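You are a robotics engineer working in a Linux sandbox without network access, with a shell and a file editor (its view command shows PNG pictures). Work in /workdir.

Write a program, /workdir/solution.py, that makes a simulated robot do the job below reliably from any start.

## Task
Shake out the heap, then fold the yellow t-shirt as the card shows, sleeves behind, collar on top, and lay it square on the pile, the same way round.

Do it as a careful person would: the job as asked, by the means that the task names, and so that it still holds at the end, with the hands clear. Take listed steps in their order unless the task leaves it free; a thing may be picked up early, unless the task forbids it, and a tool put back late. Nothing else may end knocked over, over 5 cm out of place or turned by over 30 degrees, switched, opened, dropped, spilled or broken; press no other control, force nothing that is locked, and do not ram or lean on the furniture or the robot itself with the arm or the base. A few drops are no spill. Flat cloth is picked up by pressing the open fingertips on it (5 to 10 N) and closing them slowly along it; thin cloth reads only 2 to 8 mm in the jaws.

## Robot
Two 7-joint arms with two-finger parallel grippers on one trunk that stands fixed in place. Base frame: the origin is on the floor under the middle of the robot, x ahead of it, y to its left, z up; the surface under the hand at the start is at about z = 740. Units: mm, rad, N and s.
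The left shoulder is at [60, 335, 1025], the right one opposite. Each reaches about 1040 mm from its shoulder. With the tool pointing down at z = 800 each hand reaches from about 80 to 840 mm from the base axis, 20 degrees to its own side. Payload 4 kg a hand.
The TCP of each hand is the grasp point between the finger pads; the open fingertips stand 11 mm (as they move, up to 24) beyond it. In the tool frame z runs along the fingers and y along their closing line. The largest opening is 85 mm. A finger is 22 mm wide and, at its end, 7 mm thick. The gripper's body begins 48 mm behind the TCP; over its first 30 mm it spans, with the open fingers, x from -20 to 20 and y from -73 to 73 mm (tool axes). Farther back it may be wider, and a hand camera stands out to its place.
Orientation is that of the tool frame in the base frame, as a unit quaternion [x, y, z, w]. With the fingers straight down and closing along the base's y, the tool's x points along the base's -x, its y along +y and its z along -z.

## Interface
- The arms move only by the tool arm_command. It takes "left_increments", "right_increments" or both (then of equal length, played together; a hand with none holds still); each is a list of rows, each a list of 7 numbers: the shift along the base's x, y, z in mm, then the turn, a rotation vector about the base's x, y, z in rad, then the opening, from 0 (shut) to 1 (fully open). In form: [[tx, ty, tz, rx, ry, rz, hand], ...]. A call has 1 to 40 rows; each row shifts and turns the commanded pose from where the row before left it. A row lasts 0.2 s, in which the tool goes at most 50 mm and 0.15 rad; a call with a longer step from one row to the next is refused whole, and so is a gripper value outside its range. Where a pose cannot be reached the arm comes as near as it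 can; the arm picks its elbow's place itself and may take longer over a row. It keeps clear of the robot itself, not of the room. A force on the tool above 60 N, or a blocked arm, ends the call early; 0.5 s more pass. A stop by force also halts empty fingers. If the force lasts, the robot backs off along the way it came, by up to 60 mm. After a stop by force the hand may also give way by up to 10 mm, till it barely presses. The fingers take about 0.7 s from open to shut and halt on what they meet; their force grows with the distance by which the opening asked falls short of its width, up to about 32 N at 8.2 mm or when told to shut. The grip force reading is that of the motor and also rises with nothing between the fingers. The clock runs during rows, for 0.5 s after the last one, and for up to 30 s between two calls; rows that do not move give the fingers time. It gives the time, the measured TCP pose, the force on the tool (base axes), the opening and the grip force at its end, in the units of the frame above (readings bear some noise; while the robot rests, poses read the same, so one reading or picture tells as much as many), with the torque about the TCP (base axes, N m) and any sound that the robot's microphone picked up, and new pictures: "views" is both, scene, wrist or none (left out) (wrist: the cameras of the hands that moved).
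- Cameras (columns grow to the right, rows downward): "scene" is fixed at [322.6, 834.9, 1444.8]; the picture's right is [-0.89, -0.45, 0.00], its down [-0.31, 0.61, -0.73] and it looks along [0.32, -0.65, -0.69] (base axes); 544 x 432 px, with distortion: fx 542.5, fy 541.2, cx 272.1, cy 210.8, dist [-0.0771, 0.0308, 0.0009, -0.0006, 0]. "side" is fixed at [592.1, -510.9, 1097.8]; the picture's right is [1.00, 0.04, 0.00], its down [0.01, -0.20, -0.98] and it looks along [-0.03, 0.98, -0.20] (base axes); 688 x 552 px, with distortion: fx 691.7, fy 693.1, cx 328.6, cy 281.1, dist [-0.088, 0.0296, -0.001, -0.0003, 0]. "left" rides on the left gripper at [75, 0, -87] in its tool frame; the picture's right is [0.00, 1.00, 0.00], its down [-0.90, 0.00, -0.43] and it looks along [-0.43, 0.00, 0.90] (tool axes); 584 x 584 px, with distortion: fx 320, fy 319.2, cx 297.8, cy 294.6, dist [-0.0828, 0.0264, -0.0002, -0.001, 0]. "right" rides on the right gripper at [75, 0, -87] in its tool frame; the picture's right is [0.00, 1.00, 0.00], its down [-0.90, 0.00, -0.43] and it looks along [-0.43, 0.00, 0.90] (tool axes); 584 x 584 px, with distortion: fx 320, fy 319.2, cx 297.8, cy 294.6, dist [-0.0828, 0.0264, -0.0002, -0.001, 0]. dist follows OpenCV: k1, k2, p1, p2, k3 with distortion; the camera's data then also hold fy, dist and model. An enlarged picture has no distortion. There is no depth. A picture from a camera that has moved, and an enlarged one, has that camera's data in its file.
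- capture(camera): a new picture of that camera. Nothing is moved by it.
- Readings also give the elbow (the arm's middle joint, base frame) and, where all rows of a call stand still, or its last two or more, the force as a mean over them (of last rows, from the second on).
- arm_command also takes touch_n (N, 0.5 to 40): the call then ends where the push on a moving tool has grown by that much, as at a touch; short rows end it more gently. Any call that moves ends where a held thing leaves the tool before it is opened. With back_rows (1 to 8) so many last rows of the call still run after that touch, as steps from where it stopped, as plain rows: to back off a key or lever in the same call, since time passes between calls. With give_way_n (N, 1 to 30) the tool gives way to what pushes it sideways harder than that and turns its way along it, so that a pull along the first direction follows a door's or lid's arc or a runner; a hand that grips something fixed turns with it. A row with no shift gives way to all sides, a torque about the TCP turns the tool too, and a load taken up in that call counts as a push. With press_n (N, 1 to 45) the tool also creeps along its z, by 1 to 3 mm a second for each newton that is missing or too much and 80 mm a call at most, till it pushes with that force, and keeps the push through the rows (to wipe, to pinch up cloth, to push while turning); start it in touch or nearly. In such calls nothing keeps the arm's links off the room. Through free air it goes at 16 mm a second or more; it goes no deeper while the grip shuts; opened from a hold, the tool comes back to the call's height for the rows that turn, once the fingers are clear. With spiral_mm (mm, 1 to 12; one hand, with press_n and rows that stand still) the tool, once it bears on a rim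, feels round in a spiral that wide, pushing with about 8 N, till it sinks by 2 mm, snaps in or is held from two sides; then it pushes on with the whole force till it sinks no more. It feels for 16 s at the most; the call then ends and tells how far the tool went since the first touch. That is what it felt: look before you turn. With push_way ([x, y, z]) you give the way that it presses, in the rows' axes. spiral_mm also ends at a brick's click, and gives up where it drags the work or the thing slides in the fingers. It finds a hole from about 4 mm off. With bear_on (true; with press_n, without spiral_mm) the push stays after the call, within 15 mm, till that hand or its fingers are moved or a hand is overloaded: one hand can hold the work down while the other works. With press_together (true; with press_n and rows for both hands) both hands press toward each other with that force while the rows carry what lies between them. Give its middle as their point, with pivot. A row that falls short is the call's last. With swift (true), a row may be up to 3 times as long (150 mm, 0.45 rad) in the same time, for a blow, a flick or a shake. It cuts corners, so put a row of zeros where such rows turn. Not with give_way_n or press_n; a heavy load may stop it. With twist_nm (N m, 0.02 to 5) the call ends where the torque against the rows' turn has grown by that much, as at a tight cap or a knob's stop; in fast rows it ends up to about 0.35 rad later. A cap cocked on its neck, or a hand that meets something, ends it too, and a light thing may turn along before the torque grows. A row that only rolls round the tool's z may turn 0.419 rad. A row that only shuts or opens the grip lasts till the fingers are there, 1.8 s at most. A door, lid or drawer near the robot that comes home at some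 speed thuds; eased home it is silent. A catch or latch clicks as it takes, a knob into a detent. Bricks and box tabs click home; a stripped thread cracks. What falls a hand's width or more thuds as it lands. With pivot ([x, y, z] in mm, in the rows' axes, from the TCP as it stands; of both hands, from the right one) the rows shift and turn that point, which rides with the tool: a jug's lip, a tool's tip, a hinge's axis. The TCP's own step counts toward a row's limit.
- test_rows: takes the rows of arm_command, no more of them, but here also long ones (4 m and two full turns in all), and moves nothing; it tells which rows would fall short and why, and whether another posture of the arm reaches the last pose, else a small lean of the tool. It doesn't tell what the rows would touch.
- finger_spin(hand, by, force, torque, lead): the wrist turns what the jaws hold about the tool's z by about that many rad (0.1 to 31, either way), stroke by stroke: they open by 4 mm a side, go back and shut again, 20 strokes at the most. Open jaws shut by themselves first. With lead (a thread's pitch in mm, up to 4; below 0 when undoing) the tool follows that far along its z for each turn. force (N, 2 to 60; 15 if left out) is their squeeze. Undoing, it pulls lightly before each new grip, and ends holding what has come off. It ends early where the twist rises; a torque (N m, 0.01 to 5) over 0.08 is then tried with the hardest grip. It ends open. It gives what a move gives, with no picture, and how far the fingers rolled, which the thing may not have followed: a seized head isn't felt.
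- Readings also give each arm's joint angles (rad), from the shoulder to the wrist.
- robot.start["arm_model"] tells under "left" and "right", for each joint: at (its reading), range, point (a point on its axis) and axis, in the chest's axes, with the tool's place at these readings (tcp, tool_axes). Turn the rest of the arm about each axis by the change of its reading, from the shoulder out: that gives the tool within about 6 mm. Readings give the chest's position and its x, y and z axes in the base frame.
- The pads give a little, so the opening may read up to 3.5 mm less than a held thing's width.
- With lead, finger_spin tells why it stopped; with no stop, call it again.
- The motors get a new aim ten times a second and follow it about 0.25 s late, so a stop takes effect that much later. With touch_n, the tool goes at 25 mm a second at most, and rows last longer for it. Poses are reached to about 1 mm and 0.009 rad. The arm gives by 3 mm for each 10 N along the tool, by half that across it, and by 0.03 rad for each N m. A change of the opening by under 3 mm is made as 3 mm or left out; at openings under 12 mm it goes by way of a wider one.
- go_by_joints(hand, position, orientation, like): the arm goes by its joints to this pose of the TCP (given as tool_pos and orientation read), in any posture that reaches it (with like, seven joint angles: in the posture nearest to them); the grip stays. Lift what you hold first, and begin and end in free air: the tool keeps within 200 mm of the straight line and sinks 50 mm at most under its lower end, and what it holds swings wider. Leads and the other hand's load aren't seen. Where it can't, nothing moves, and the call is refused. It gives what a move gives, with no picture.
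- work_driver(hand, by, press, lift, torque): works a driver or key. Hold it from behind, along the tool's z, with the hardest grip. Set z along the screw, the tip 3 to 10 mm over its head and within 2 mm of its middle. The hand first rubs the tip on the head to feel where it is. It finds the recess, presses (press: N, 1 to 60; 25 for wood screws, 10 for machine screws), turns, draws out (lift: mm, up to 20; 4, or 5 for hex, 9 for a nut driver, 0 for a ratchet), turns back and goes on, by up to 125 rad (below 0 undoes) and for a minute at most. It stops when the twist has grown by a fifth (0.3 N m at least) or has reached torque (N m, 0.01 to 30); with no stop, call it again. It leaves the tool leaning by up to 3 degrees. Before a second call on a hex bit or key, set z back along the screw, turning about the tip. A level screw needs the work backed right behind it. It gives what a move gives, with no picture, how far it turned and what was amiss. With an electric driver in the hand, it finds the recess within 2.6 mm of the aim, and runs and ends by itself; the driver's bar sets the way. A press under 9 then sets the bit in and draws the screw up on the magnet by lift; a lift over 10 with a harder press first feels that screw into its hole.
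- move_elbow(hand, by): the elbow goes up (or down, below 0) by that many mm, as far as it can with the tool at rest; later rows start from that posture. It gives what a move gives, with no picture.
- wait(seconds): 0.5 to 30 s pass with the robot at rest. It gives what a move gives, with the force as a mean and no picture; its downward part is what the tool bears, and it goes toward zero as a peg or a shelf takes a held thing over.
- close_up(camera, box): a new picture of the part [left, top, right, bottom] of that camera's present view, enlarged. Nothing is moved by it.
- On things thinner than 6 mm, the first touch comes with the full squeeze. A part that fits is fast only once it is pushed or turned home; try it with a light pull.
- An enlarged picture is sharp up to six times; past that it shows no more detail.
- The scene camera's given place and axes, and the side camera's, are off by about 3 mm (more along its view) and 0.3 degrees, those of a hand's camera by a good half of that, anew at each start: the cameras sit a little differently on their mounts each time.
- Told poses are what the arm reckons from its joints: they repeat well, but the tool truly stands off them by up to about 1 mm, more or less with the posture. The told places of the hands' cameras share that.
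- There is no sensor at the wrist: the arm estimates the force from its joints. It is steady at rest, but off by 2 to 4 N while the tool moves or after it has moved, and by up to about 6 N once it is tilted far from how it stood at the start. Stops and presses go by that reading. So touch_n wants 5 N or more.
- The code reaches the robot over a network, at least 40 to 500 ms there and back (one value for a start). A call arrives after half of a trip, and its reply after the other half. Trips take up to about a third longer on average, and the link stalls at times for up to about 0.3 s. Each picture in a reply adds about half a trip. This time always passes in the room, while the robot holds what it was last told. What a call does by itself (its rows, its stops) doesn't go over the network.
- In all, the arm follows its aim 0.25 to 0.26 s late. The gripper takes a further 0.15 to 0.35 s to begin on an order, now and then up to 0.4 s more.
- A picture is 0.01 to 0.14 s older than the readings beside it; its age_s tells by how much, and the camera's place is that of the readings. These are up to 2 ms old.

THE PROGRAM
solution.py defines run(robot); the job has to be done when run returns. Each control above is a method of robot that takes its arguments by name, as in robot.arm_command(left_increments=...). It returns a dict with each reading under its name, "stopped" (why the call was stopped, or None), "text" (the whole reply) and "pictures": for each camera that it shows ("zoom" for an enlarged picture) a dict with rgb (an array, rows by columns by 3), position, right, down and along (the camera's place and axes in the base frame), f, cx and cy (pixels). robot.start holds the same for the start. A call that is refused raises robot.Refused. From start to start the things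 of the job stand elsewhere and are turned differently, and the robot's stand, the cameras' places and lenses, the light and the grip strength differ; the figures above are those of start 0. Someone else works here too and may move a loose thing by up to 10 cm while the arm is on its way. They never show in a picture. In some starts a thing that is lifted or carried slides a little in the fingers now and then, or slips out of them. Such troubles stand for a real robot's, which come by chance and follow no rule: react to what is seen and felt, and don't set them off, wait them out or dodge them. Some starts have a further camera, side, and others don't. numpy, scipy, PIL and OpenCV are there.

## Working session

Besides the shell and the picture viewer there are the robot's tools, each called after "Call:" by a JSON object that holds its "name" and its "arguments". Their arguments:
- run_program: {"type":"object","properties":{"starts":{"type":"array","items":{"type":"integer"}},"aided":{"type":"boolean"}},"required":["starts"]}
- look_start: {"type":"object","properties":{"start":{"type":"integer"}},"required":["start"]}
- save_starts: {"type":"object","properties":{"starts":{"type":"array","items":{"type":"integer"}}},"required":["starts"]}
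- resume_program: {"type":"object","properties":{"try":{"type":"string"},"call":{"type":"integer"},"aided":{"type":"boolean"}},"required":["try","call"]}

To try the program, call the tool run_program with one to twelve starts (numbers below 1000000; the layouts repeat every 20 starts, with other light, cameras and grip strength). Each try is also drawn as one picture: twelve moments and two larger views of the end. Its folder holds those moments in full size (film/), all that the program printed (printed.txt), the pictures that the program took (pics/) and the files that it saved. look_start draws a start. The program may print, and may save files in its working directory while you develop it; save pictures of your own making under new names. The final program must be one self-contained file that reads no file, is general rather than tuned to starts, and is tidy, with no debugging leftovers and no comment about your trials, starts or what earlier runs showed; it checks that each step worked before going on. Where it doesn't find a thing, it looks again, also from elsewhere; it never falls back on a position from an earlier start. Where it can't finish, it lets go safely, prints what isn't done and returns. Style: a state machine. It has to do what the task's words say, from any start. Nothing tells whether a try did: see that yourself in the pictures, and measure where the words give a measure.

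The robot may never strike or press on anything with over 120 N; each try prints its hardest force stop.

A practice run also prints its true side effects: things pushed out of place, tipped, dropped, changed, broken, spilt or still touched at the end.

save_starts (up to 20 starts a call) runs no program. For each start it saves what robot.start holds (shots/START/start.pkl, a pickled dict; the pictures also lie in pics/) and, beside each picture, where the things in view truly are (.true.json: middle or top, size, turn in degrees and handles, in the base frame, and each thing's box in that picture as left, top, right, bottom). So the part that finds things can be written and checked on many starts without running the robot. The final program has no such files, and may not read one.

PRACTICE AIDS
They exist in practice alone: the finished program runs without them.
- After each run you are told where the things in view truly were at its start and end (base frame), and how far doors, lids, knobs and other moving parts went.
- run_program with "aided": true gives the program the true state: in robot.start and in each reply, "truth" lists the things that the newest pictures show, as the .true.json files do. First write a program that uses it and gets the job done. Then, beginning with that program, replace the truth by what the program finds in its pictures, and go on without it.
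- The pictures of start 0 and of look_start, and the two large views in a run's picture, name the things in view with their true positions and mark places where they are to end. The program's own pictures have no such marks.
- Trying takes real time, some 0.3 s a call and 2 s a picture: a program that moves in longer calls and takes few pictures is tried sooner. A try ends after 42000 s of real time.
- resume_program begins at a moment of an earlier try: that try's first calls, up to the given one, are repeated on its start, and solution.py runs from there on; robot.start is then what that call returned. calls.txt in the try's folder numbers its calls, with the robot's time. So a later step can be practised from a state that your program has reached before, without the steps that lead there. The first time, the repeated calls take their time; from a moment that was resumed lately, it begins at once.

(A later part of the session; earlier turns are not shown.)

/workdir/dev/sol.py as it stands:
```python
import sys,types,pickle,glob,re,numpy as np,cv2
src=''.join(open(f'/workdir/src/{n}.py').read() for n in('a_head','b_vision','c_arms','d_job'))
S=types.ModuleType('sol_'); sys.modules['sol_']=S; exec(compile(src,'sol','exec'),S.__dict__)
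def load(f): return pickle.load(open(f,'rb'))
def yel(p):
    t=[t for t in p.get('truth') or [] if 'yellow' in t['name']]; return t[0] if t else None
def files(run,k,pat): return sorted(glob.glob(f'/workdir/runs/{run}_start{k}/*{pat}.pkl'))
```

```bash
cd /workdir; cat src/b_vision.py; cat dev/exp_base.py dev/exp14.py; ls runs | tail -30
```

```text
# ------------------------------------------------------------------ vision

PLAN_ORIGIN = np.array([150.0, -350.0])     # plan views: rows are x, columns y, 1 mm each
PLAN_SHAPE = (850, 1350)


def project(picture, points):
    offset = np.asarray(points, np.float32) - np.float32(picture["position"])
    depth = np.maximum(offset @ np.float32(picture["along"]), 1.0)
    u = offset @ np.float32(picture["right"]) / depth
    v = offset @ np.float32(picture["down"]) / depth
    if picture.get("dist") is not None:
        k1, k2, p1, p2 = (float(k) for k in picture["dist"][:4])
        r2 = np.minimum(u * u + v * v, 3.0)
        gain = 1 + k1 * r2 + k2 * r2 * r2
        u, v = (u * gain + 2 * p1 * u * v + p2 * (r2 + 2 * u * u),
                v * gain + p1 * (r2 + 2 * v * v) + 2 * p2 * u * v)
    pixels = [picture["f"] * u + picture["cx"], picture.get("fy", picture["f"]) * v + picture["cy"]]
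    return np.stack(pixels, -1).astype(np.float32)


def largest_patch(mask):
    """The mask's largest patch, without specks and holes."""
    mask = cv2.morphologyEx(mask.astype(np.uint8), cv2.MORPH_OPEN, np.ones((3, 3), np.uint8))
    contours, _ = cv2.findContours(mask, cv2.RETR_EXTERNAL, cv2.CHAIN_APPROX_NONE)
    patch = np.zeros_like(mask)
    if contours:
        cv2.drawContours(patch, [max(contours, key=cv2.contourArea)], -1, 1, -1)
    return patch


def outline_of(mask):
    contours, _ = cv2.findContours(mask, cv2.RETR_EXTERNAL, cv2.CHAIN_APPROX_NONE)
    return max(contours, key=len)[:, 0, ::-1] + PLAN_ORIGIN


def disc(radius):
    return cv2.getStructuringElement(cv2.MORPH_ELLIPSE, (2 * radius + 1,) * 2)


class Plan:
    """A picture redrawn as seen from straight above, true to scale at one height."""

    def __init__(self, picture, height):
        rows, columns = np.indices(PLAN_SHAPE, np.float32)
        points = np.dstack([rows + PLAN_ORIGIN[0], columns + PLAN_ORIGIN[1], rows * 0 + height])
        self.rgb = cv2.remap(np.float32(picture["rgb"]), project(picture, points), None,
                             cv2.INTER_LINEAR)
        red, green, blue = np.moveaxis(cv2.GaussianBlur(self.rgb, (0, 0), 1.3), -1, 0)
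        self.brightness = (red + green + blue) / 3
        self.hue = (green - blue) / np.maximum(red - blue, 10)
        self.warmth = (red - blue) / np.maximum(np.maximum(red, blue), 20)
        self.warm = (self.warmth > 0.3) & (red > 25)

    def wood(self, channel):
        return float(np.percentile(channel[self.warm], 25)) if self.warm.any() else 0.5

    def shirt(self):
        """The yellow cloth, told from the browner table by its hue."""
        wood = self.wood(self.hue)
        yellow = self.hue[self.warm & (self.hue > wood + 0.12)]
        if len(yellow) < 4000:
            return None
        mask = largest_patch(self.warm & (self.hue > (wood + 0.02 + np.median(yellow)) / 2))
        return Cloth(mask, self.rgb) if mask.sum() > 8000 else None

    def pile_top(self):
        mask = largest_patch((self.warmth < -0.25) & (self.brightness > 20))
        return Cloth(mask, self.rgb) if mask.sum() > 15000 else None

    def card(self):
        """Outline points of the white card; those nearest the robot are its foot."""
        pale = (abs(self.warmth) < 0.6 * self.wood(self.warmth))
        pale &= self.brightness > 1.3 * self.wood(self.brightness)
        pale[:int(600 - PLAN_ORIGIN[0])] = False
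        mask = largest_patch(cv2.morphologyEx(pale.astype(np.uint8), cv2.MORPH_CLOSE, disc(3)))
        return outline_of(mask)[::4] if mask.sum() > 1500 else None

    def table_edge(self):
        """The x of the table's near edge: the strongest step that runs all along y."""
        first, last = (int(x - PLAN_ORIGIN[0]) for x in (270, 440))
        columns = slice(int(150 - PLAN_ORIGIN[1]), int(750 - PLAN_ORIGIN[1]))
        colour = np.dstack([self.hue * 3, self.warmth, np.log(self.brightness + 5)])
        colour = ndimage.uniform_filter1d(colour[first - 2:last + 2, columns], 15, axis=1)
        steps = np.median(np.linalg.norm(colour[4:] - colour[:-4], axis=2), axis=1)
        return PLAN_ORIGIN[0] + first + float(np.argmax(steps))


class Cloth:
    """The silhouette of a garment in a plan view, and what can be read from it."""

    def __init__(self, mask, rgb):
        self.mask, self.rgb = mask, rgb
        self.outline = outline_of(mask)
        self.points = np.argwhere(mask[::4, ::4]) * 4 + PLAN_ORIGIN
        self.middle = self.points.mean(0)
        self.area = float(mask.sum())

    def rounded(self, radius):
        """The outline without tips too slim for a fingertip."""
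        return outline_of(largest_patch(cv2.morphologyEx(self.mask, cv2.MORPH_OPEN, disc(radius))))

    def sides(self, frame, stations):
        """Rows of the right and the left edge at these distances along the frame."""
        along, across = frame.local(self.outline)
        slices = [across[abs(along - station) < 3] for station in stations]
        return np.array([(s.min(), s.max()) if len(s) else (0.0, 0.0) for s in slices])

    def ends(self, frame, across, band=9.0):
        """The rear and the front edge on the line that far to the left of the frame."""
        along, lateral = frame.local(self.outline)
        near = along[abs(lateral - across) < band]
        near = near if len(near) else along
        return np.median(near[near < near.min() + 12]), np.median(near[near > near.max() - 12])

    def middle_line(self, frame, stations):
        """That frame, moved to lie midway between the edges at these distances along it."""
        slope, offset = np.polyfit(stations, self.sides(frame, stations).mean(1), 1)
        return Frame(frame.at(0, offset), frame.angle + math.degrees(math.atan(slope)))

    def grip_points(self, frame, inset, spacing):
        """A left and a right point on the front edge, about its middle."""
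        middle = self.sides(frame, [self.ends(frame, 0, 50)[1] - 28]).mean()
        return [frame.at(self.ends(frame, across)[1] - inset, across)
                for across in (middle + spacing / 2, middle - spacing / 2)]

    def box(self, about):
        """The smallest rectangle round the garment, pointing nearest to that angle."""
        centre, size, angle = cv2.minAreaRect(np.float32(self.outline))
        quarters = round(wrap(about - angle) / 90)
        length, width = size[::-1] if quarters % 2 else size
        return Box(np.array(centre), wrap(angle + 90 * quarters), length, width)

    def corners(self, least_x):
        """The corners that stick out beyond that x, from the robot's right to its left."""
        outline = self.rounded(5)
        outline = outline[outline[:, 0] > least_x]
        if len(outline) < 3:
            return []
        hull = cv2.convexHull(np.float32(outline))
        return sorted(cv2.approxPolyDP(hull, 8, True)[:, 0].astype(float), key=lambda corner: corner[1])

    def hem(self):
        """The middle of the hem, facing out, if the shirt's lower part lies open."""
        depth, best = 120.0, (0.0, None)
        for angle in range(0, 360, 2):
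            frame = Frame(self.middle, angle)
            along, across = frame.local(self.points)
            front = np.percentile(along, 99) + 2
            across = across[along > front - depth]
            middle = np.percentile(across, [3, 97]).mean()
            inside = np.count_nonzero(abs(across - middle) < SHIRT_WIDTH / 2)
            overlap = inside / (SHIRT_WIDTH * depth / 16 + len(across) - inside)
            if overlap > best[0]:
                best = (overlap, Frame(frame.at(front, middle), angle))
        overlap, frame = best
        if overlap < 0.92:
            return None
        stations = np.arange(-120.0, 121.0, 20.0)
        slope, front = np.polyfit(stations, [self.ends(frame, s)[1] for s in stations], 1)
        middle = self.sides(frame, [front - 35]).mean()
        return Frame(frame.at(front, middle), wrap(frame.angle - math.degrees(math.atan(slope))))

    def neckline(self, frame):
        """How clearly (0 to 1) a front neckline shows that opens along the frame, on its line."""
        low, high = (np.int32(f(self.outline, 0) - PLAN_ORIGIN) for f in (np.min, np.max))
        window = np.s_[low[0]:high[0] + 1, low[1]:high[1] + 1]
        light = np.log(self.rgb[window][..., :2].sum(-1) + 8)
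        inner = cv2.erode(self.mask, disc(4))[window]
        xx, xy, yy = (ndimage.gaussian_filter(light, 1.6, order=o) for o in ((2, 0), (1, 1), (0, 2)))
        grain = np.median(abs(xx + yy)[inner > 0])
        seams = {}
        for angle in round(frame.angle) + np.arange(110, 251, 5):
            c, s = unit(angle)
            dark = (c * c * xx + 2 * c * s * xy + s * s * yy) / grain
            seams[angle] = np.pad(ndimage.maximum_filter(np.clip(dark / 3 - 0.5, 0, 1) * inner, 5), 80)
        height, width = light.shape
        centres = np.dstack(np.indices(light.shape)) + low + PLAN_ORIGIN
        near_line = abs(frame.local(centres)[1]) < 45
        best = 0.0
        for radius in (52, 56, 60, 64, 68):
            arc = []
            for angle, seam in seams.items():
                row, column = np.int32(np.round(unit(angle) * radius)) + 80
                arc.append(seam[row:row + height, column:column + width][near_line])
            thirds = [part.mean(0) for part in np.array_split(np.array(arc), 3)]
            best = max(best, float(np.min(thirds, 0).max(initial=0)))
        return best




# ======== development layer (not part of the final program)
import time, pickle, sys, traceback
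_T0=time.time(); _LOG=open('log.txt','w')
def say(*a): print(*a,file=_LOG,flush=True)
PILES= {0: (511.0, -29.0, -2.0), 1: (505.0, -7.0, 11.0), 2: (613.0, -4.0, 10.0), 3: (615.0, -6.0, -17.0), 4: (536.0, -6.0, -7.0), 5: (559.0, -3.0, 3.0), 6: (596.0, -9.0, 17.0), 7: (606.0, -1.0, 24.0), 8: (575.0, -2.0, -9.0), 9: (626.0, -36.0, 3.0), 10: (632.0, -5.0, 14.0), 11: (600.0, -15.0, 16.0), 12: (507.0, -3.0, 5.0), 13: (526.0, -3.0, 15.0), 14: (575.0, -8.0, -20.0), 15: (593.0, -19.0, 15.0), 16: (594.0, -1.0, -8.0), 17: (609.0, -15.0, 2.0), 18: (607.0, -14.0, 7.0), 19: (552.0, -5.0, -7.0)}
def which(p): return min(PILES,key=lambda k:norm(np.subtract(PILES[k],(*p.origin,p.angle))*[1,1,2]))
def _where():
    f=sys._getframe(2); names=[]
    while f:
        n=f.f_code.co_name
        if n not in('send','move','run','attempt','carry_edge','carry','next_fold','<genexpr>','<listcomp>','<module>','picture','run_exp') and 'self' in f.f_locals and type(f.f_locals['self']).__name__ in('Job','Arms','Exp') and n not in names: names.append(n)
        f=f.f_back
    return '.'.join(names[::-1])
class Spy:
    def __init__(s,r): s.r=r; s.start=r.start; s.Refused=r.Refused; s.n=0; s.calls=0; s.last=r.start; s.job=None
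    def __getattr__(s,n): return getattr(s.r,n)
    def arm_command(s,**kw):
        l=s.last=s.r.arm_command(**kw); s.calls+=1
        def tip(h):
            z=Rotation.from_quat(l[h+'_orientation']).apply(UP); return np.round(np.array(l[h+'_tool_pos'])+22*z).astype(int).tolist()
        say(f"[{_where()}] #{s.calls} t={l['time_s']:.0f} real={time.time()-_T0:.0f}",*[f"{h[0]}:{tip(h)} F{np.round(l[h+'_wrist_force']).astype(int).tolist()} w{l[h+'_grip_width']:.1f} g{l[h+'_grip_force']:.0f} J{np.round(l[h+'_joint angles'],1).tolist()}".replace(', ',',') for h in HANDS if h+'_increments' in kw])
        if s.job is not None and 'press_n' not in kw:
            for h in HANDS:
                if h+'_increments' in kw and len(kw[h+'_increments'])<40:
                    P=s.job.arms.pose[h]; e=norm(np.array(tip(h))-P[:3]); a=(Rotation.from_quat(l[h+'_orientation'])*rotation_of(P).inv()).magnitude()
                    if e>11 or a>.06: say('     ! off',h,round(e),round(a,2),np.round(P).astype(int).tolist(),l[h+'_joint angles'])
        for ln in l['text'].split('\n'):
            if ln and not ln.startswith(('time_s','left_','right_','chest','left joints','right joints')): say('     >',ln[:300])
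        return l
    def go_by_joints(s,**kw):
        say('     go_by_joints',kw['hand'],s.last[kw['hand']+'_joint angles']); l=s.last=s.r.go_by_joints(**kw); s.calls+=1; say('       ->',l[kw['hand']+'_joint angles'],l[kw['hand']+'_tool_pos'],l['stopped']); return l
    def wait(s,seconds): s.calls+=1; say('     wait'); return s.r.wait(seconds=seconds)
    def keep(s,r,key,name):
        s.n+=1; s.calls+=1; nm=f'{s.n:02d}_{name}'
        with open(nm+'.pkl','wb') as f: pickle.dump({**r['pictures'][key],'truth':r.get('truth')},f)
        for t in r.get('truth') or []:
            if 'yellow' in t['name'] and key=='zoom' and 'survey' not in name: say('     truth',nm,{k:(np.round(v).astype(int).tolist() if isinstance(v,list) else v) for k,v in t.items() if k in('top_z','own_corners','neck','lies_open','corners')})
        return r
    def capture(s,camera): return s.keep(s.r.capture(camera=camera),camera,_where().split('.')[0]+'_'+camera)
    def close_up(s,camera,box): return s.keep(s.r.close_up(camera=camera,box=box),'zoom',_where().split('.')[0]+'_'+camera+'zoom')
def rr(f): return None if f is None else (np.round(f.origin).astype(int).tolist(),round(float(f.angle),1))+((round(f.length),round(f.width)) if isinstance(f,Box) else ())


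VAR={k:dict(PACKET_SPACING=132.) for k in (2,3,16,18)}
_keep=Spy.keep
def keep(s,r,key,name):
    if key=='zoom': return _keep(s,r,key,name)
    s.calls+=1; return r
Spy.keep=keep
class Exp(Job):
    MAX_VISITS={State.SHAKE:3,State.SPREAD:4,State.FOLD_SLEEVE:5,State.FOLD_CORNER:5,State.TURN_OVER:3}
    def __init__(self,robot):
        Job.__init__(self,robot); A=self.arms; p0=A.pinch
        def pinch(t,o,**kw):
            say('     targets',{h:np.round(v).astype(int).tolist() for h,v in t.items()}); return p0(t,o,**kw)
        A.pinch=pinch; c0=A.carry
        def carry(*ways,**kw):
            f=sys._getframe(1).f_code.co_name
            if f=='draw_onto_table': c0(*ways); return self.stage('drawn')
            if f!='lay_on_pile': return c0(*ways,**kw)
            if len(ways)==4:
                self.stage('pinched'); c0(*ways[:3]); self.stage('hanging'); c0(ways[3]); self.stage('far')
            else: c0(*ways); self.stage('laid')
        A.carry=carry
    def stage(self,name):
        try: t=[t for t in self.robot.capture(camera='scene').get('truth') or [] if 'yellow' in t['name']]
        except self.robot.Refused: t=[]
        say('     stage',name,{**({k:np.round(t[0][k],1).tolist() for k in('own_corners','neck')} if t else {}),**{h:np.round(self.arms.measured(h),1).tolist() for h in HANDS}})
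    def snap(self,*cams):
        for c in cams:
            try: self.robot.capture(camera=c)
            except self.robot.Refused: pass
    def edges(self): return self.cloth.sides(self.top,np.arange(20.,421,40)).round().astype(int).T.tolist()
    def survey(self):
        s=Job.survey(self); k=which(self.pile); v=VAR.get(k,{}); say('     layout',k,v)
        for a,b in v.items(): setattr(self,a,b)
        say('     pile',rr(self.pile),round(self.pile_top,1),'edge',self.edge,'place',rr(self.flat_place())); return s
    def assess(self):
        s=Job.assess(self); say('     assess',s.name,'hem',rr(self.hem),'face_up',self.face_up,'top',rr(self.top))
        return s
    def fold_sleeve(self):
        say('     sleeve',self.side,self.edges()); return Job.fold_sleeve(self)
    def fold_corner(self):
        say('     corner',self.side,'top',rr(self.top),self.edges()); return Job.fold_corner(self)
    def fold_hem(self):
        say('     strip top',rr(self.top),self.edges())
        s=Job.fold_hem(self); say('     packet',rr(self.cloth.box(self.top.angle))); return s
    def inspect(self):
        say('     pile',rr(self.pile),round(self.pile_top,1))
        s=Job.inspect(self); b=self.cloth.box(self.pile.angle)
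        say('     final',rr(b),np.round(self.pile.local(b.origin)),round(wrap(b.angle-self.pile.angle),1))
        self.view_pile(self.pile.origin+[0,-90])
        return s
_nk=Cloth.neckline
def _neckline(self,frame):
    v=_nk(self,frame); say('     neckline',round(v,2),round(frame.angle)); return v
Cloth.neckline=_neckline
def run(robot):
    j=Exp(Spy(robot)); j.robot.job=j
    try: j.run()
    except Exception: say(traceback.format_exc()); print('CRASH',traceback.format_exc()[-60:])
017_start3
017_start5
017_start6
017_start7
017_start8
017_start9
018_start132
018_start133
018_start134
018_start135
018_start136
018_start137
018_start138
018_start139
018_start140
018_start141
018_start144
018_start148
019_start121
019_start122
019_start123
019_start124
019_start131
019_start133
019_start134
019_start136
019_start138
019_start139
019_start140
019_start148
```

```bash
cd /workdir/dev; cat t_fan.py; python3 t_fan.py 019:139,133,134,148,124,121,140,136,138,122,123 ../out/a.png 11; ls ../runs/019_start131; cat ../runs/019_start131/printed.txt
```

```text
# python3 dev/t_fan.py RUN:ks[,..] out : strip, packet, in the strip's upper-half frame, and the final in the pile's frame
import sys; sys.path.insert(0,'/workdir/dev')
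from sol import *
import ov,os
def stages(run,k):
    d=f'/workdir/runs/{run}_start{k}'; key=lambda f:int(os.path.basename(f).split('_')[0])
    L=sorted(glob.glob(d+'/*leftzoom.pkl'),key=key); R=sorted(glob.glob(d+'/*rightzoom.pkl'),key=key)
    R2=[f for f in R if key(f)>key(L[-1])]
    def on_pile(f):
        c=S.Plan(load(f),812).shirt(); return c is not None and c.middle[1]<100
    return L[-2],L[-1],R[1],next((f for f in R2 if on_pile(f)),R[1])
def strip_frame(c,edge=347):
    b=c.box(0); F=S.Frame(b.origin,b.angle); hem=c.ends(F,0,40)[1]; F=S.Frame(F.at(hem-435),F.angle)
    return c.middle_line(F,S.UPPER_HALF[F.origin[0]+S.UPPER_HALF>edge+5])
def warp(p,F,a0,a1,w,z,s):
    al=a1-np.arange(int((a1-a0)*s))/s; ac=w-np.arange(int(2*w*s))/s; A,C=np.meshgrid(al,ac,indexing='ij')
    X=np.dstack([F.origin[0]+A*F.ahead[0]+C*F.left[0],F.origin[1]+A*F.ahead[1]+C*F.left[1],A*0+z]); m=ov.proj(p,X).astype(np.float32)
    im=cv2.remap(np.uint8(p['rgb']),m[...,0],m[...,1],cv2.INTER_CUBIC)[...,::-1]; im=np.clip(im*(225/np.percentile(im[...,1:],98)),0,255).astype(np.uint8).copy()
    for c in(-90,0,90):
        for a in range(0,im.shape[0],12): im[a:a+4,int((w-c)*s)]=(255,0,0)
    return im
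if __name__=='__main__':
    ims=[]; s=.85
    for spec in sys.argv[1].split('/'):
        run,ks=spec.split(':')
        for k in ks.split(','):
            st,pk,pl,fin=map(load,stages(run,k)); c=S.Plan(st,742).shirt(); F=strip_frame(c)
            top=S.Plan(pl,790).pile_top(); P=top.box(0)
            im=np.vstack([warp(st,F,-15,455,120,746,s),warp(pk,F,-15,250,120,756,s),warp(fin,P,-135,135,120,812,s)]); cv2.putText(im,k,(5,15),0,.6,(255,255,255),2); ims.append(im)
    ov.grid(ims,int(sys.argv[3]),sys.argv[2])
01_survey_rightzoom.pkl
02_survey_rightzoom.pkl
03_assess_leftzoom.pkl
04_assess_leftzoom.pkl
05_assess_leftzoom.pkl
06_fold_sleeve_leftzoom.pkl
07_fold_sleeve_leftzoom.pkl
08_fold_corner_leftzoom.pkl
09_fold_corner_leftzoom.pkl
10_look_leftzoom.pkl
11_assess_leftzoom.pkl
12_assess_leftzoom.pkl
13_assess_leftzoom.pkl
calls.txt
film
film.png
log.txt
pics
printed.txt
solution.py
Missed in 'fold the hem up to the collar': the right hand caught too little cloth.
Trouble in 'fold the hem up to the collar': the right hand holds no cloth.
Not done: shake out the heap, and what follows it: it was tried too often.
```

View /workdir/out/a.png

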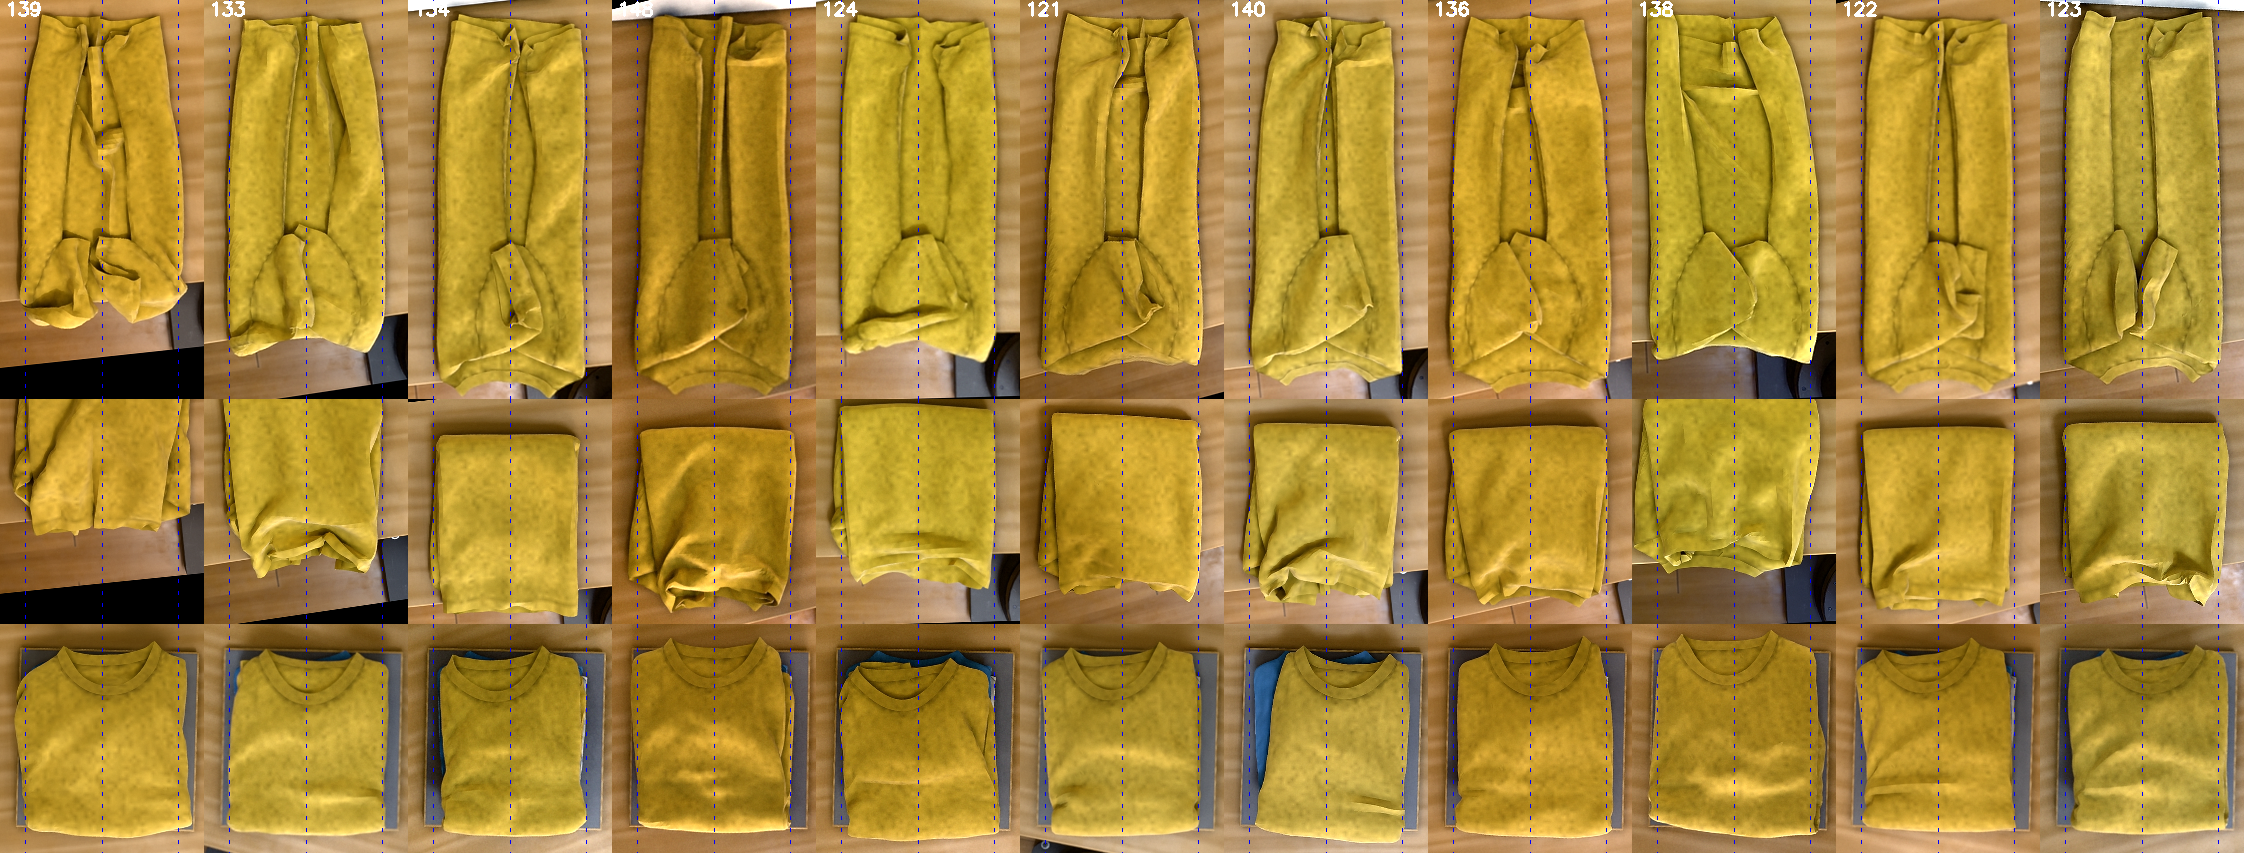

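```bash
cd /workdir; grep -n -A28 "strip top" runs/019_start131/log.txt | cut -c1-330 | head -60
```

```text
69:     strip top ([311, 326], 0.4) [[-93, -95, -95, -95, -95, -94, -90, -89, -85, -78, -67], [86, 95, 95, 94, 95, 95, 93, 87, 79, 71, 46]]
70-     targets {'left': [712, 379, 743, 90, 0, -16], 'right': [723, 269, 743, 81, 8, 51]}
71-[fold_hem.pinch] #70 t=151 real=3073 l:[711,380,750] F[-1,1,0] w36.4 g1 J[-0.3,1.2,-0.2,0.9,-0.1,1.2,-1.4] r:[724,267,752] F[-2,-2,3] w36.0 g0 J[0.4,1.5,-0.2,0.5,-0.7,0.8,1.4]
72-[fold_hem.pinch] #71 t=154 real=3243 l:[711,380,747] F[-4,2,6] w3.6 g25 J[-0.3,1.2,-0.2,0.9,-0.1,1.2,-1.4] r:[724,268,752] F[-4,-2,7] w0.0 g19 J[0.4,1.5,-0.2,0.5,-0.7,0.8,1.4]
73-[fold_hem.pinch.let_go] #72 t=158 real=3389 l:[711,381,843] F[-1,4,1] w36.4 g0 J[-0.3,1.0,-0.2,0.8,-0.1,1.4,-1.4] r:[723,267,844] F[-1,-3,0] w36.0 g0 J[0.5,1.3,-0.2,0.5,-0.7,0.8,1.3]
74-[look] #73 t=161 real=3404 l:[491,390,1196] F[-2,4,1] w85.2 g0 J[-0.5,0.2,-0.6,1.1,0.1,1.7,0.0] r:[469,-153,1013] F[-2,0,0] w85.2 g0 J[0.7,0.3,0.4,1.6,-0.1,1.2,0.2]
75-     truth 10_look_leftzoom {'corners': [[744, 263, 747], [730, 382, 744], [337, 410, 747], [332, 235, 745]], 'top_z': 785.0, 'own_corners': [[719, 348, 748], [719, 320, 759], [435, 373, 747], [390, 341, 752]], 'lies_open': 0.5, 'neck': [329, 313, 730]}
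76:     strip top ([311, 326], 0.4) [[-93, -96, -98, -98, -98, -98, -96, -91, -89, -77, -67], [41, 93, 94, 92, 93, 95, 94, 93, 85, 76, 58]]
77-     targets {'left': [712, 381, 743, 90, 0, -16], 'right': [723, 271, 743, 78, 10, 47]}
78-[fold_hem.pinch] #77 t=166 real=3476 l:[712,381,748] F[-1,-1,1] w42.0 g0 J[-0.3,1.2,-0.2,0.9,-0.1,1.2,-1.4] r:[723,269,751] F[-3,-3,4] w42.4 g0 J[0.5,1.4,-0.2,0.5,-0.6,0.8,1.3]
79-[fold_hem.pinch] #78 t=173 real=3929 l:[713,381,748] F[-3,3,7] w4.8 g26 J[-0.3,1.2,-0.2,0.9,-0.1,1.2,-1.4] r:[722,271,752] F[-2,-3,7] w1.2 g2 J[0.5,1.4,-0.2,0.5,-0.6,0.7,1.3]
80-[fold_hem.draw_onto_table] #79 t=174 real=4015 l:[734,381,770] F[-2,1,-1] w4.8 g26 J[-0.4,1.0,-0.3,1.2,-0.1,0.8,-1.3] r:[747,268,767] F[-2,-3,0] w0.4 g0 J[0.5,1.3,-0.3,0.8,-0.8,0.3,1.6]
81-[put_down] #80 t=176 real=4142 r:[746,269,892] F[-2,-3,-1] w40.4 g0 J[0.5,1.1,-0.1,0.8,-0.8,0.5,1.4]
82-[put_down.lay_loose.let_go] #81 t=179 real=4263 l:[734,381,870] F[-2,1,2] w50.4 g0 J[-0.4,0.9,-0.3,1.1,-0.1,1.0,-1.3]
83-[assess.look] #82 t=182 real=4281 l:[491,389,1196] F[1,4,1] w85.2 g0 J[-0.6,0.3,-0.6,1.1,0.2,1.7,0.0] r:[470,-152,1013] F[-3,-1,-1] w84.8 g0 J[0.8,0.3,0.5,1.6,-0.2,1.2,0.3]
84-     truth 11_assess_leftzoom {'corners': [[751, 391, 755], [363, 423, 745], [349, 246, 746], [763, 257, 752]], 'top_z': 785.0, 'own_corners': [[756, 348, 761], [743, 309, 757], [459, 379, 747], [413, 349, 752]], 'lies_open': 0.51, 'neck': [346, 325, 742]}
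85-     assess SHAKE hem None face_up False top ([311, 326], 0.4)
86-     targets {'left': [746, 376, 740, 19, 0, 0], 'right': [383, 250, 740, 19, 0, 0]}
87-[shake.pinch] #86 t=187 real=4351 l:[745,376,744] F[-1,2,4] w50.4 g0 J[-0.2,1.2,-0.4,0.7,0.4,1.3,-0.4] r:[383,249,742] F[-5,-1,4] w50.4 g1 J[1.2,1.1,0.4,0.9,-0.4,1.2,-0.5]
88-[shake.pinch] #87 t=194 real=4781 l:[746,374,746] F[-1,1,7] w6.4 g13 J[-0.2,1.2,-0.4,0.7,0.4,1.3,-0.4] r:[384,250,745] F[-2,0,8] w4.0 g26 J[1.2,1.1,0.4,0.9,-0.4,1.2,-0.5]
89-[shake] #88 t=197 real=4979 l:[518,568,1181] F[-1,0,-1] w5.2 g25 J[-0.5,0.6,-0.2,0.6,0.1,2.0,-1.1] r:[519,190,1180] F[1,0,0] w4.0 g26 J[1.0,0.7,0.5,0.6,-0.4,1.5,-0.4]
90-[shake] #89 t=198 real=5043 l:[519,592,1180] F[-2,-3,0] w5.2 g25 J[-0.6,0.6,-0.2,0.5,0.1,2.0,-1.1] r:[518,167,1181] F[-1,1,1] w4.0 g26 J[1.0,0.7,0.5,0.5,-0.4,1.6,-0.4]
91-[shake] #90 t=199 real=5088 l:[519,597,1181] F[-1,-6,0] w5.2 g26 J[-0.6,0.6,-0.2,0.5,0.1,2.0,-1.1] r:[518,161,1180] F[-2,3,0] w4.4 g26 J[1.0,0.6,0.5,0.6,-0.4,1.6,-0.3]
92-[shake.shake_between] #91 t=203 real=5223 l:[519,588,1180] F[-2,-1,1] w5.2 g26 J[-0.6,0.6,-0.2,0.6,0.1,2.0,-1.1] r:[518,171,1181] F[-2,0,-2] w4.0 g25 J[1.0,0.6,0.5,0.6,-0.4,1.6,-0.4]
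93-[shake] #92 t=210 real=5487 l:[694,570,786] F[-3,1,0] w5.2 g26 J[-0.7,0.9,-0.5,1.3,0.4,0.6,0.0] r:[373,568,785] F[-4,-3,1] w4.0 g26 J[1.3,1.4,0.4,0.5,-0.7,0.5,-0.6]
94-[shake.let_go] #93 t=213 real=5549 l:[694,571,885] F[-4,0,2] w60.0 g0 J[-0.7,0.8,-0.6,1.2,0.4,0.9,0.1] r:[374,568,885] F[-3,-3,1] w59.6 g0 J[1.3,1.2,0.4,0.6,-0.6,0.6,-0.6]
95-[assess.look] #94 t=217 real=5566 l:[490,390,1194] F[-2,1,0] w84.8 g0 J[-0.6,0.3,-0.7,1.1,0.2,1.7,-0.0] r:[469,-153,1016] F[-2,-3,1] w85.2 g0 J[0.8,0.3,0.5,1.6,-0.2,1.2,0.3]
96-     truth 12_assess_leftzoom {'corners': [[683, 384, 742], [722, 600, 767], [341, 593, 747], [424, 406, 747]], 'top_z': 784.0, 'own_corners': [[695, 556, 762], [683, 384, 742], [443, 537, 749], [507, 335, 742]], 'lies_open': 0.44, 'neck': [361, 548, 742]}
97-     assess SHAKE hem None face_up False top ([311, 326], 0.4)
98-     targets {'left': [711, 593, 740, 34, 0, 0], 'right': [446, 411, 740, 34, 21, 15]}
99-[shake.pinch] #98 t=223 real=5600 l:[710,594,742] F[-4,2,1] w50.0 g0 J[-0.5,1.3,-0.4,0.6,0.4,1.3,-0.3] r:[444,409,746] F[-1,-2,-1] w50.4 g0 J[1.3,1.3,0.5,0.5,-0.2,0.9,-0.6]
100-[shake.pinch] #99 t=230 real=5769 l:[712,593,743] F[-2,0,7] w4.0 g9 J[-0.5,1.3,-0.4,0.5,0.4,1.3,-0.3] r:[444,412,748] F[-2,0,7] w4.8 g3 J[1.3,1.3,0.5,0.6,-0.2,0.9,-0.6]
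101-[shake] #100 t=233 real=5844 l:[517,536,1178] F[-1,1,-2] w4.0 g8 J[-0.5,0.5,-0.2,0.7,0.1,1.9,-1.2] r:[521,221,1177] F[-3,0,1] w3.2 g25 J[1.0,0.7,0.4,0.5,-0.3,1.4,-0.2]
102-[shake] #101 t=234 real=5870 l:[519,562,1179] F[0,0,1] w4.0 g8 J[-0.6,0.5,-0.2,0.6,0.1,1.9,-1.2] r:[521,197,1179] F[-2,0,3] w3.2 g26 J[1.0,0.6,0.4,0.6,-0.3,1.5,-0.2]
103-[shake] #102 t=235 real=5891 l:[519,584,1178] F[-2,-4,1] w4.0 g8 J[-0.6,0.6,-0.2,0.6,0.1,1.9,-1.1] r:[519,174,1178] F[-2,5,2] w3.6 g26 J[0.9,0.6,0.4,0.6,-0.3,1.5,-0.1]
104-[shake.shake_between] #103 t=238 real=5961 l:[518,574,1178] F[-2,-1,0] w4.0 g8 J[-0.6,0.6,-0.2,0.6,0.1,2.0,-1.1] r:[521,184,1177] F[-2,0,1] w3.2 g26 J[0.9,0.7,0.3,0.5,-0.3,1.5,-0.2]
```

```bash
cd /workdir; grep -n -A22 "strip top" runs/019_start133/log.txt | cut -c1-300 | grep -v truth | head -30; echo; grep -n -E "sleeve -?1|corner -?1|strip top|packet|final|pile \(" runs/019_start13[89]/log.txt | cut -c1-260
```

```text
69:     strip top ([288, 380], -6.3) [[0, -90, -92, -92, -91, -89, -86, -83, -83, -78, -72], [0, 91, 93, 91, 90, 90, 87, 84, 79, 71, 67]]
70-     targets {'left': [708, 386, 743, 84, -2, -16], 'right': [689, 278, 743, 84, 5, 44]}
71-[fold_hem.pinch] #70 t=154 real=3057 l:[707,388,750] F[1,1,2] w36.3 g0 J[-0.3,1.2,-0.1,0.8,-0.2,1.3,-1.2] r:[689,273,751] F[-1,-2,5] w36.3 g0 J[0.5,1.4,-0.2,0.5,-0.6,0.8,1.3]
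72-[fold_hem.pinch] #71 t=157 real=3176 l:[707,387,747] F[0,1,7] w3.1 g33 J[-0.3,1.2,-0.1,0.8,-0.2,1.3,-1.2] r:[689,274,752] F[-2,-1,8] w0.0 g27 J[0.5,1.4,-0.2,0.5,-0.6,0.8,1.3]
73-[fold_hem.pinch.let_go] #72 t=160 real=3286 l:[706,387,844] F[-1,0,-1] w36.3 g0 J[-0.2,1.1,-0.1,0.7,-0.2,1.4,-1.2] r:[688,273,847] F[0,-2,0] w36.0 g0 J[0.5,1.3,-0.2,0.5,-0.5,0.9,1.2]
74-[look] #73 t=164 real=3303 l:[492,390,1197] F[0,1,1] w85.2 g0 J[-0.4,0.2,-0.3,1.1,0.1,1.7,0.1] r:[469,-150,1017] F[1,-1,1] w85.2 g0 J[0.6,0.3,0.3,1.6,-0.1,1.2,0.2]
76:     strip top ([288, 380], -6.3) [[0, -85, -89, -91, -92, -93, -92, -90, -87, -82, -73], [0, 96, 98, 96, 94, 93, 91, 86, 81, 74, 68]]
77-     targets {'left': [699, 387, 743, 84, -2, -16], 'right': [681, 278, 743, 84, 5, 42]}
78-[fold_hem.pinch] #77 t=170 real=3390 l:[699,386,749] F[-1,1,1] w42.5 g0 J[-0.2,1.1,-0.1,0.9,-0.2,1.2,-1.2] r:[679,277,752] F[-2,-1,3] w42.5 g0 J[0.5,1.4,-0.2,0.5,-0.5,0.8,1.2]
79-[fold_hem.pinch] #78 t=174 real=3577 l:[700,387,748] F[-1,1,6] w3.7 g32 J[-0.2,1.1,-0.1,0.9,-0.2,1.2,-1.2] r:[680,278,753] F[-1,0,6] w4.3 g33 J[0.5,1.4,-0.2,0.5,-0.5,0.8,1.2]
80-[fold_hem.draw_onto_table] #79 t=175 real=3722 l:[747,381,770] F[-1,1,0] w3.7 g32 J[-0.3,1.0,-0.1,1.1,-0.3,0.9,-1.0] r:[729,272,770] F[0,0,1] w4.3 g33 J[0.6,1.3,-0.2,0.7,-0.5,0.5,1.3]
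81-     stage drawn {'own_corners': [[750.0, 342.0, 784.0], [750.0, 298.0, 777.0], [460.0, 417.0, 748.0], [418.0, 371.0, 760.0]], 'neck': [350.0, 387.0, 742.0], 'left': [747.1, 380.9, 770.4, 83.7, 13.2, -17.6], 'right': [728.9, 271.6, 770.4, 83.6, 19.7, 39.8]}
82-[fold_hem] #81 t=180 real=4026 l:[380,427,786] F[-1,1,0] w3.7 g32 J[-0.6,0.6,-0.1,2.1,-0.3,0.7,-0.7] r:[361,320,785] F[-1,0,1] w4.0 g33 J[1.1,1.0,0.1,1.2,-0.3,0.7,0.6]
83-[fold_hem.let_go] #82 t=183 real=4142 l:[367,428,885] F[0,-1,0] w42.5 g0 J[-0.6,0.3,-0.1,2.0,-0.2,1.0,-0.8] r:[347,322,885] F[0,-2,1] w41.9 g0 J[1.2,0.8,0.2,1.1,-0.3,0.9,0.5]
84-[fold_hem.look] #83 t=186 real=4158 l:[492,350,1196] F[1,1,0] w85.2 g0 J[-0.3,0.2,-0.4,1.1,0.1,1.7,-0.0] r:[469,-151,1015] F[1,-1,-1] w85.2 g0 J[0.8,0.3,0.5,1.6,-0.2,1.2,0.3]
86-     packet ([435, 369], -7.2, 223, 189)
87-[turn_over.find_pile] #87 t=189 real=4181 r:[439,-61,1105] F[1,0,0] w85.2 g0 J[1.2,0.3,0.7,1.3,-0.1,1.4,-0.5]
88-[turn_over.find_pile.view_pile] #89 t=191 real=4194 r:[466,-134,1125] F[0,-1,0] w85.2 g0 J[1.0,0.3,0.8,1.3,-0.1,1.5,-0.3]
90-[turn_over.find_pile.view_pile] #92 t=193 real=4208 r:[466,-3,1126] F[0,-2,0] w85.2 g0 J[1.1,0.5,0.7,1.0,-0.2,1.6,-0.5]
92-     neckline 0.8 15
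93-     neckline 0.15 -165
94-     targets {'left': [534, 412, 748, 82, -2, -16], 'right': [518, 303, 748, 82, 3, 20]}
95-[turn_over.lay_on_pile.pinch] #95 t=198 real=4303 l:[532,411,752] F[1,1,2] w56.4 g0 J[-0.4,0.8,-0.1,1.6,-0.2,0.9,-0.9] r:[518,302,752] F[-2,-2,2] w56.4 g0 J[0.9,1.2,0.2,0.8,-0.5,0.9,0.8]
96-[turn_over.lay_on_pile.pinch] #96 t=202 real=4647 l:[533,411,752] F[0,0,6] w7.8 g22 J[-0.4,0.8,-0.1,1.6,-0.2,0.8,-0.9] r:[518,304,753] F[-2,0,7] w7.1 g32 J[0.9,1.2,0.2,0.8,-0.5,0.9,0.8]
97-     stage pinched {'own_corners': [[357.0, 403.0, 746.0], [348.0, 338.0, 759.0], [473.0, 416.0, 746.0], [432.0, 370.0, 756.0]], 'neck': [369.0, 387.0, 742.0], 'left': [533.5, 410.8, 752.4, 81.9, -1.9, -16.0], 'right': [517.9, 304.0, 752.5, 81.8, 2.9, 19.7]}
98-[turn_over.lay_on_pile] #98 t=205 real=4900 l:[462,421,1014] F[1,0,-2] w7.1 g20 J[-0.6,0.5,-0.1,1.4,-0.3,1.6,-0.9] r:[449,311,1013] F[-2,0,0] w6.8 g33 J[1.0,0.7,0.2,1.0,-0.5,1.0,0.7]

runs/019_start138/log.txt:8:     pile ([604, -13], 7.1, 217, 182) 797.9 edge 349.0 place ([752, 324], -2.0)
runs/019_start138/log.txt:45:     sleeve -1 [[0, -202, -224, -201, -163, -163, -163, -160, -158, -156, -155], [0, 181, 208, 197, 178, 164, 162, 161, 159, 157, 158]]
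runs/019_start138/log.txt:53:     sleeve 1 [[-98, -105, -105, -104, -102, -101, -108, -116, -122, -126, -92], [-82, 179, 200, 189, 168, 159, 157, 156, 154, 153, 154]]
runs/019_start138/log.txt:61:     corner -1 top ([301, 340], -1.6) [[-90, -97, -99, -99, -100, -98, -106, -113, -119, -124, -88], [-60, 100, 99, 97, 98, 99, 101, 103, 102, 101, 101]]
runs/019_start138/log.txt:69:     strip top ([301, 342], -2.9) [[-92, -98, -99, -99, -100, -99, -94, -87, -81, -70, -55], [-69, 99, 100, 98, 99, 100, 103, 105, 105, 104, 103]]
runs/019_start138/log.txt:79:     packet ([444, 344], -5.5, 217, 216)
runs/019_start138/log.txt:98:     pile ([605, -14], 7.1, 217, 182) 798.0
runs/019_start138/log.txt:103:     final ([613, -18], 3.9, 243, 204) [ 7. -5.] -3.2
runs/019_start139/log.txt:8:     pile ([549, -5], -6.6, 218, 182) 798.5 edge 346.0 place ([710, 370], 0.0)
runs/019_start139/log.txt:37:     sleeve -1 [[0, 0, -236, -224, -163, -162, -162, -160, -157, -155, -152], [0, 0, 199, 188, 165, 163, 161, 158, 157, 156, 156]]
runs/019_start139/log.txt:45:     sleeve 1 [[0, -39, -90, -88, -93, -94, -97, -120, -138, -149, -80], [0, 184, 185, 172, 155, 154, 152, 151, 150, 150, 148]]
runs/019_start139/log.txt:53:     corner -1 top ([250, 403], -4.2) [[0, -46, -100, -97, -101, -102, -105, -127, -143, -154, -78], [0, 75, 93, 94, 97, 100, 102, 117, 131, 143, 69]]
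runs/019_start139/log.txt:61:     corner 1 top ([250, 404], -4.2) [[0, -47, -103, -97, -98, -96, -92, -85, -78, -74, -68], [0, 73, 92, 94, 97, 99, 103, 119, 133, 144, 61]]
runs/019_start139/log.txt:69:     strip top ([250, 415], -9.6) [[0, 12, -102, -98, -96, -93, -88, -79, -68, -62, -53], [0, 79, 93, 94, 96, 98, 100, 100, 99, 93, 89]]
runs/019_start139/log.txt:79:     packet ([434, 387], -5.5, 217, 211)
runs/019_start139/log.txt:98:     pile ([549, -5], -6.5, 218, 182) 798.5
runs/019_start139/log.txt:103:     final ([548, -4], -4.8, 228, 205) [-2.  0.] 1.7
```

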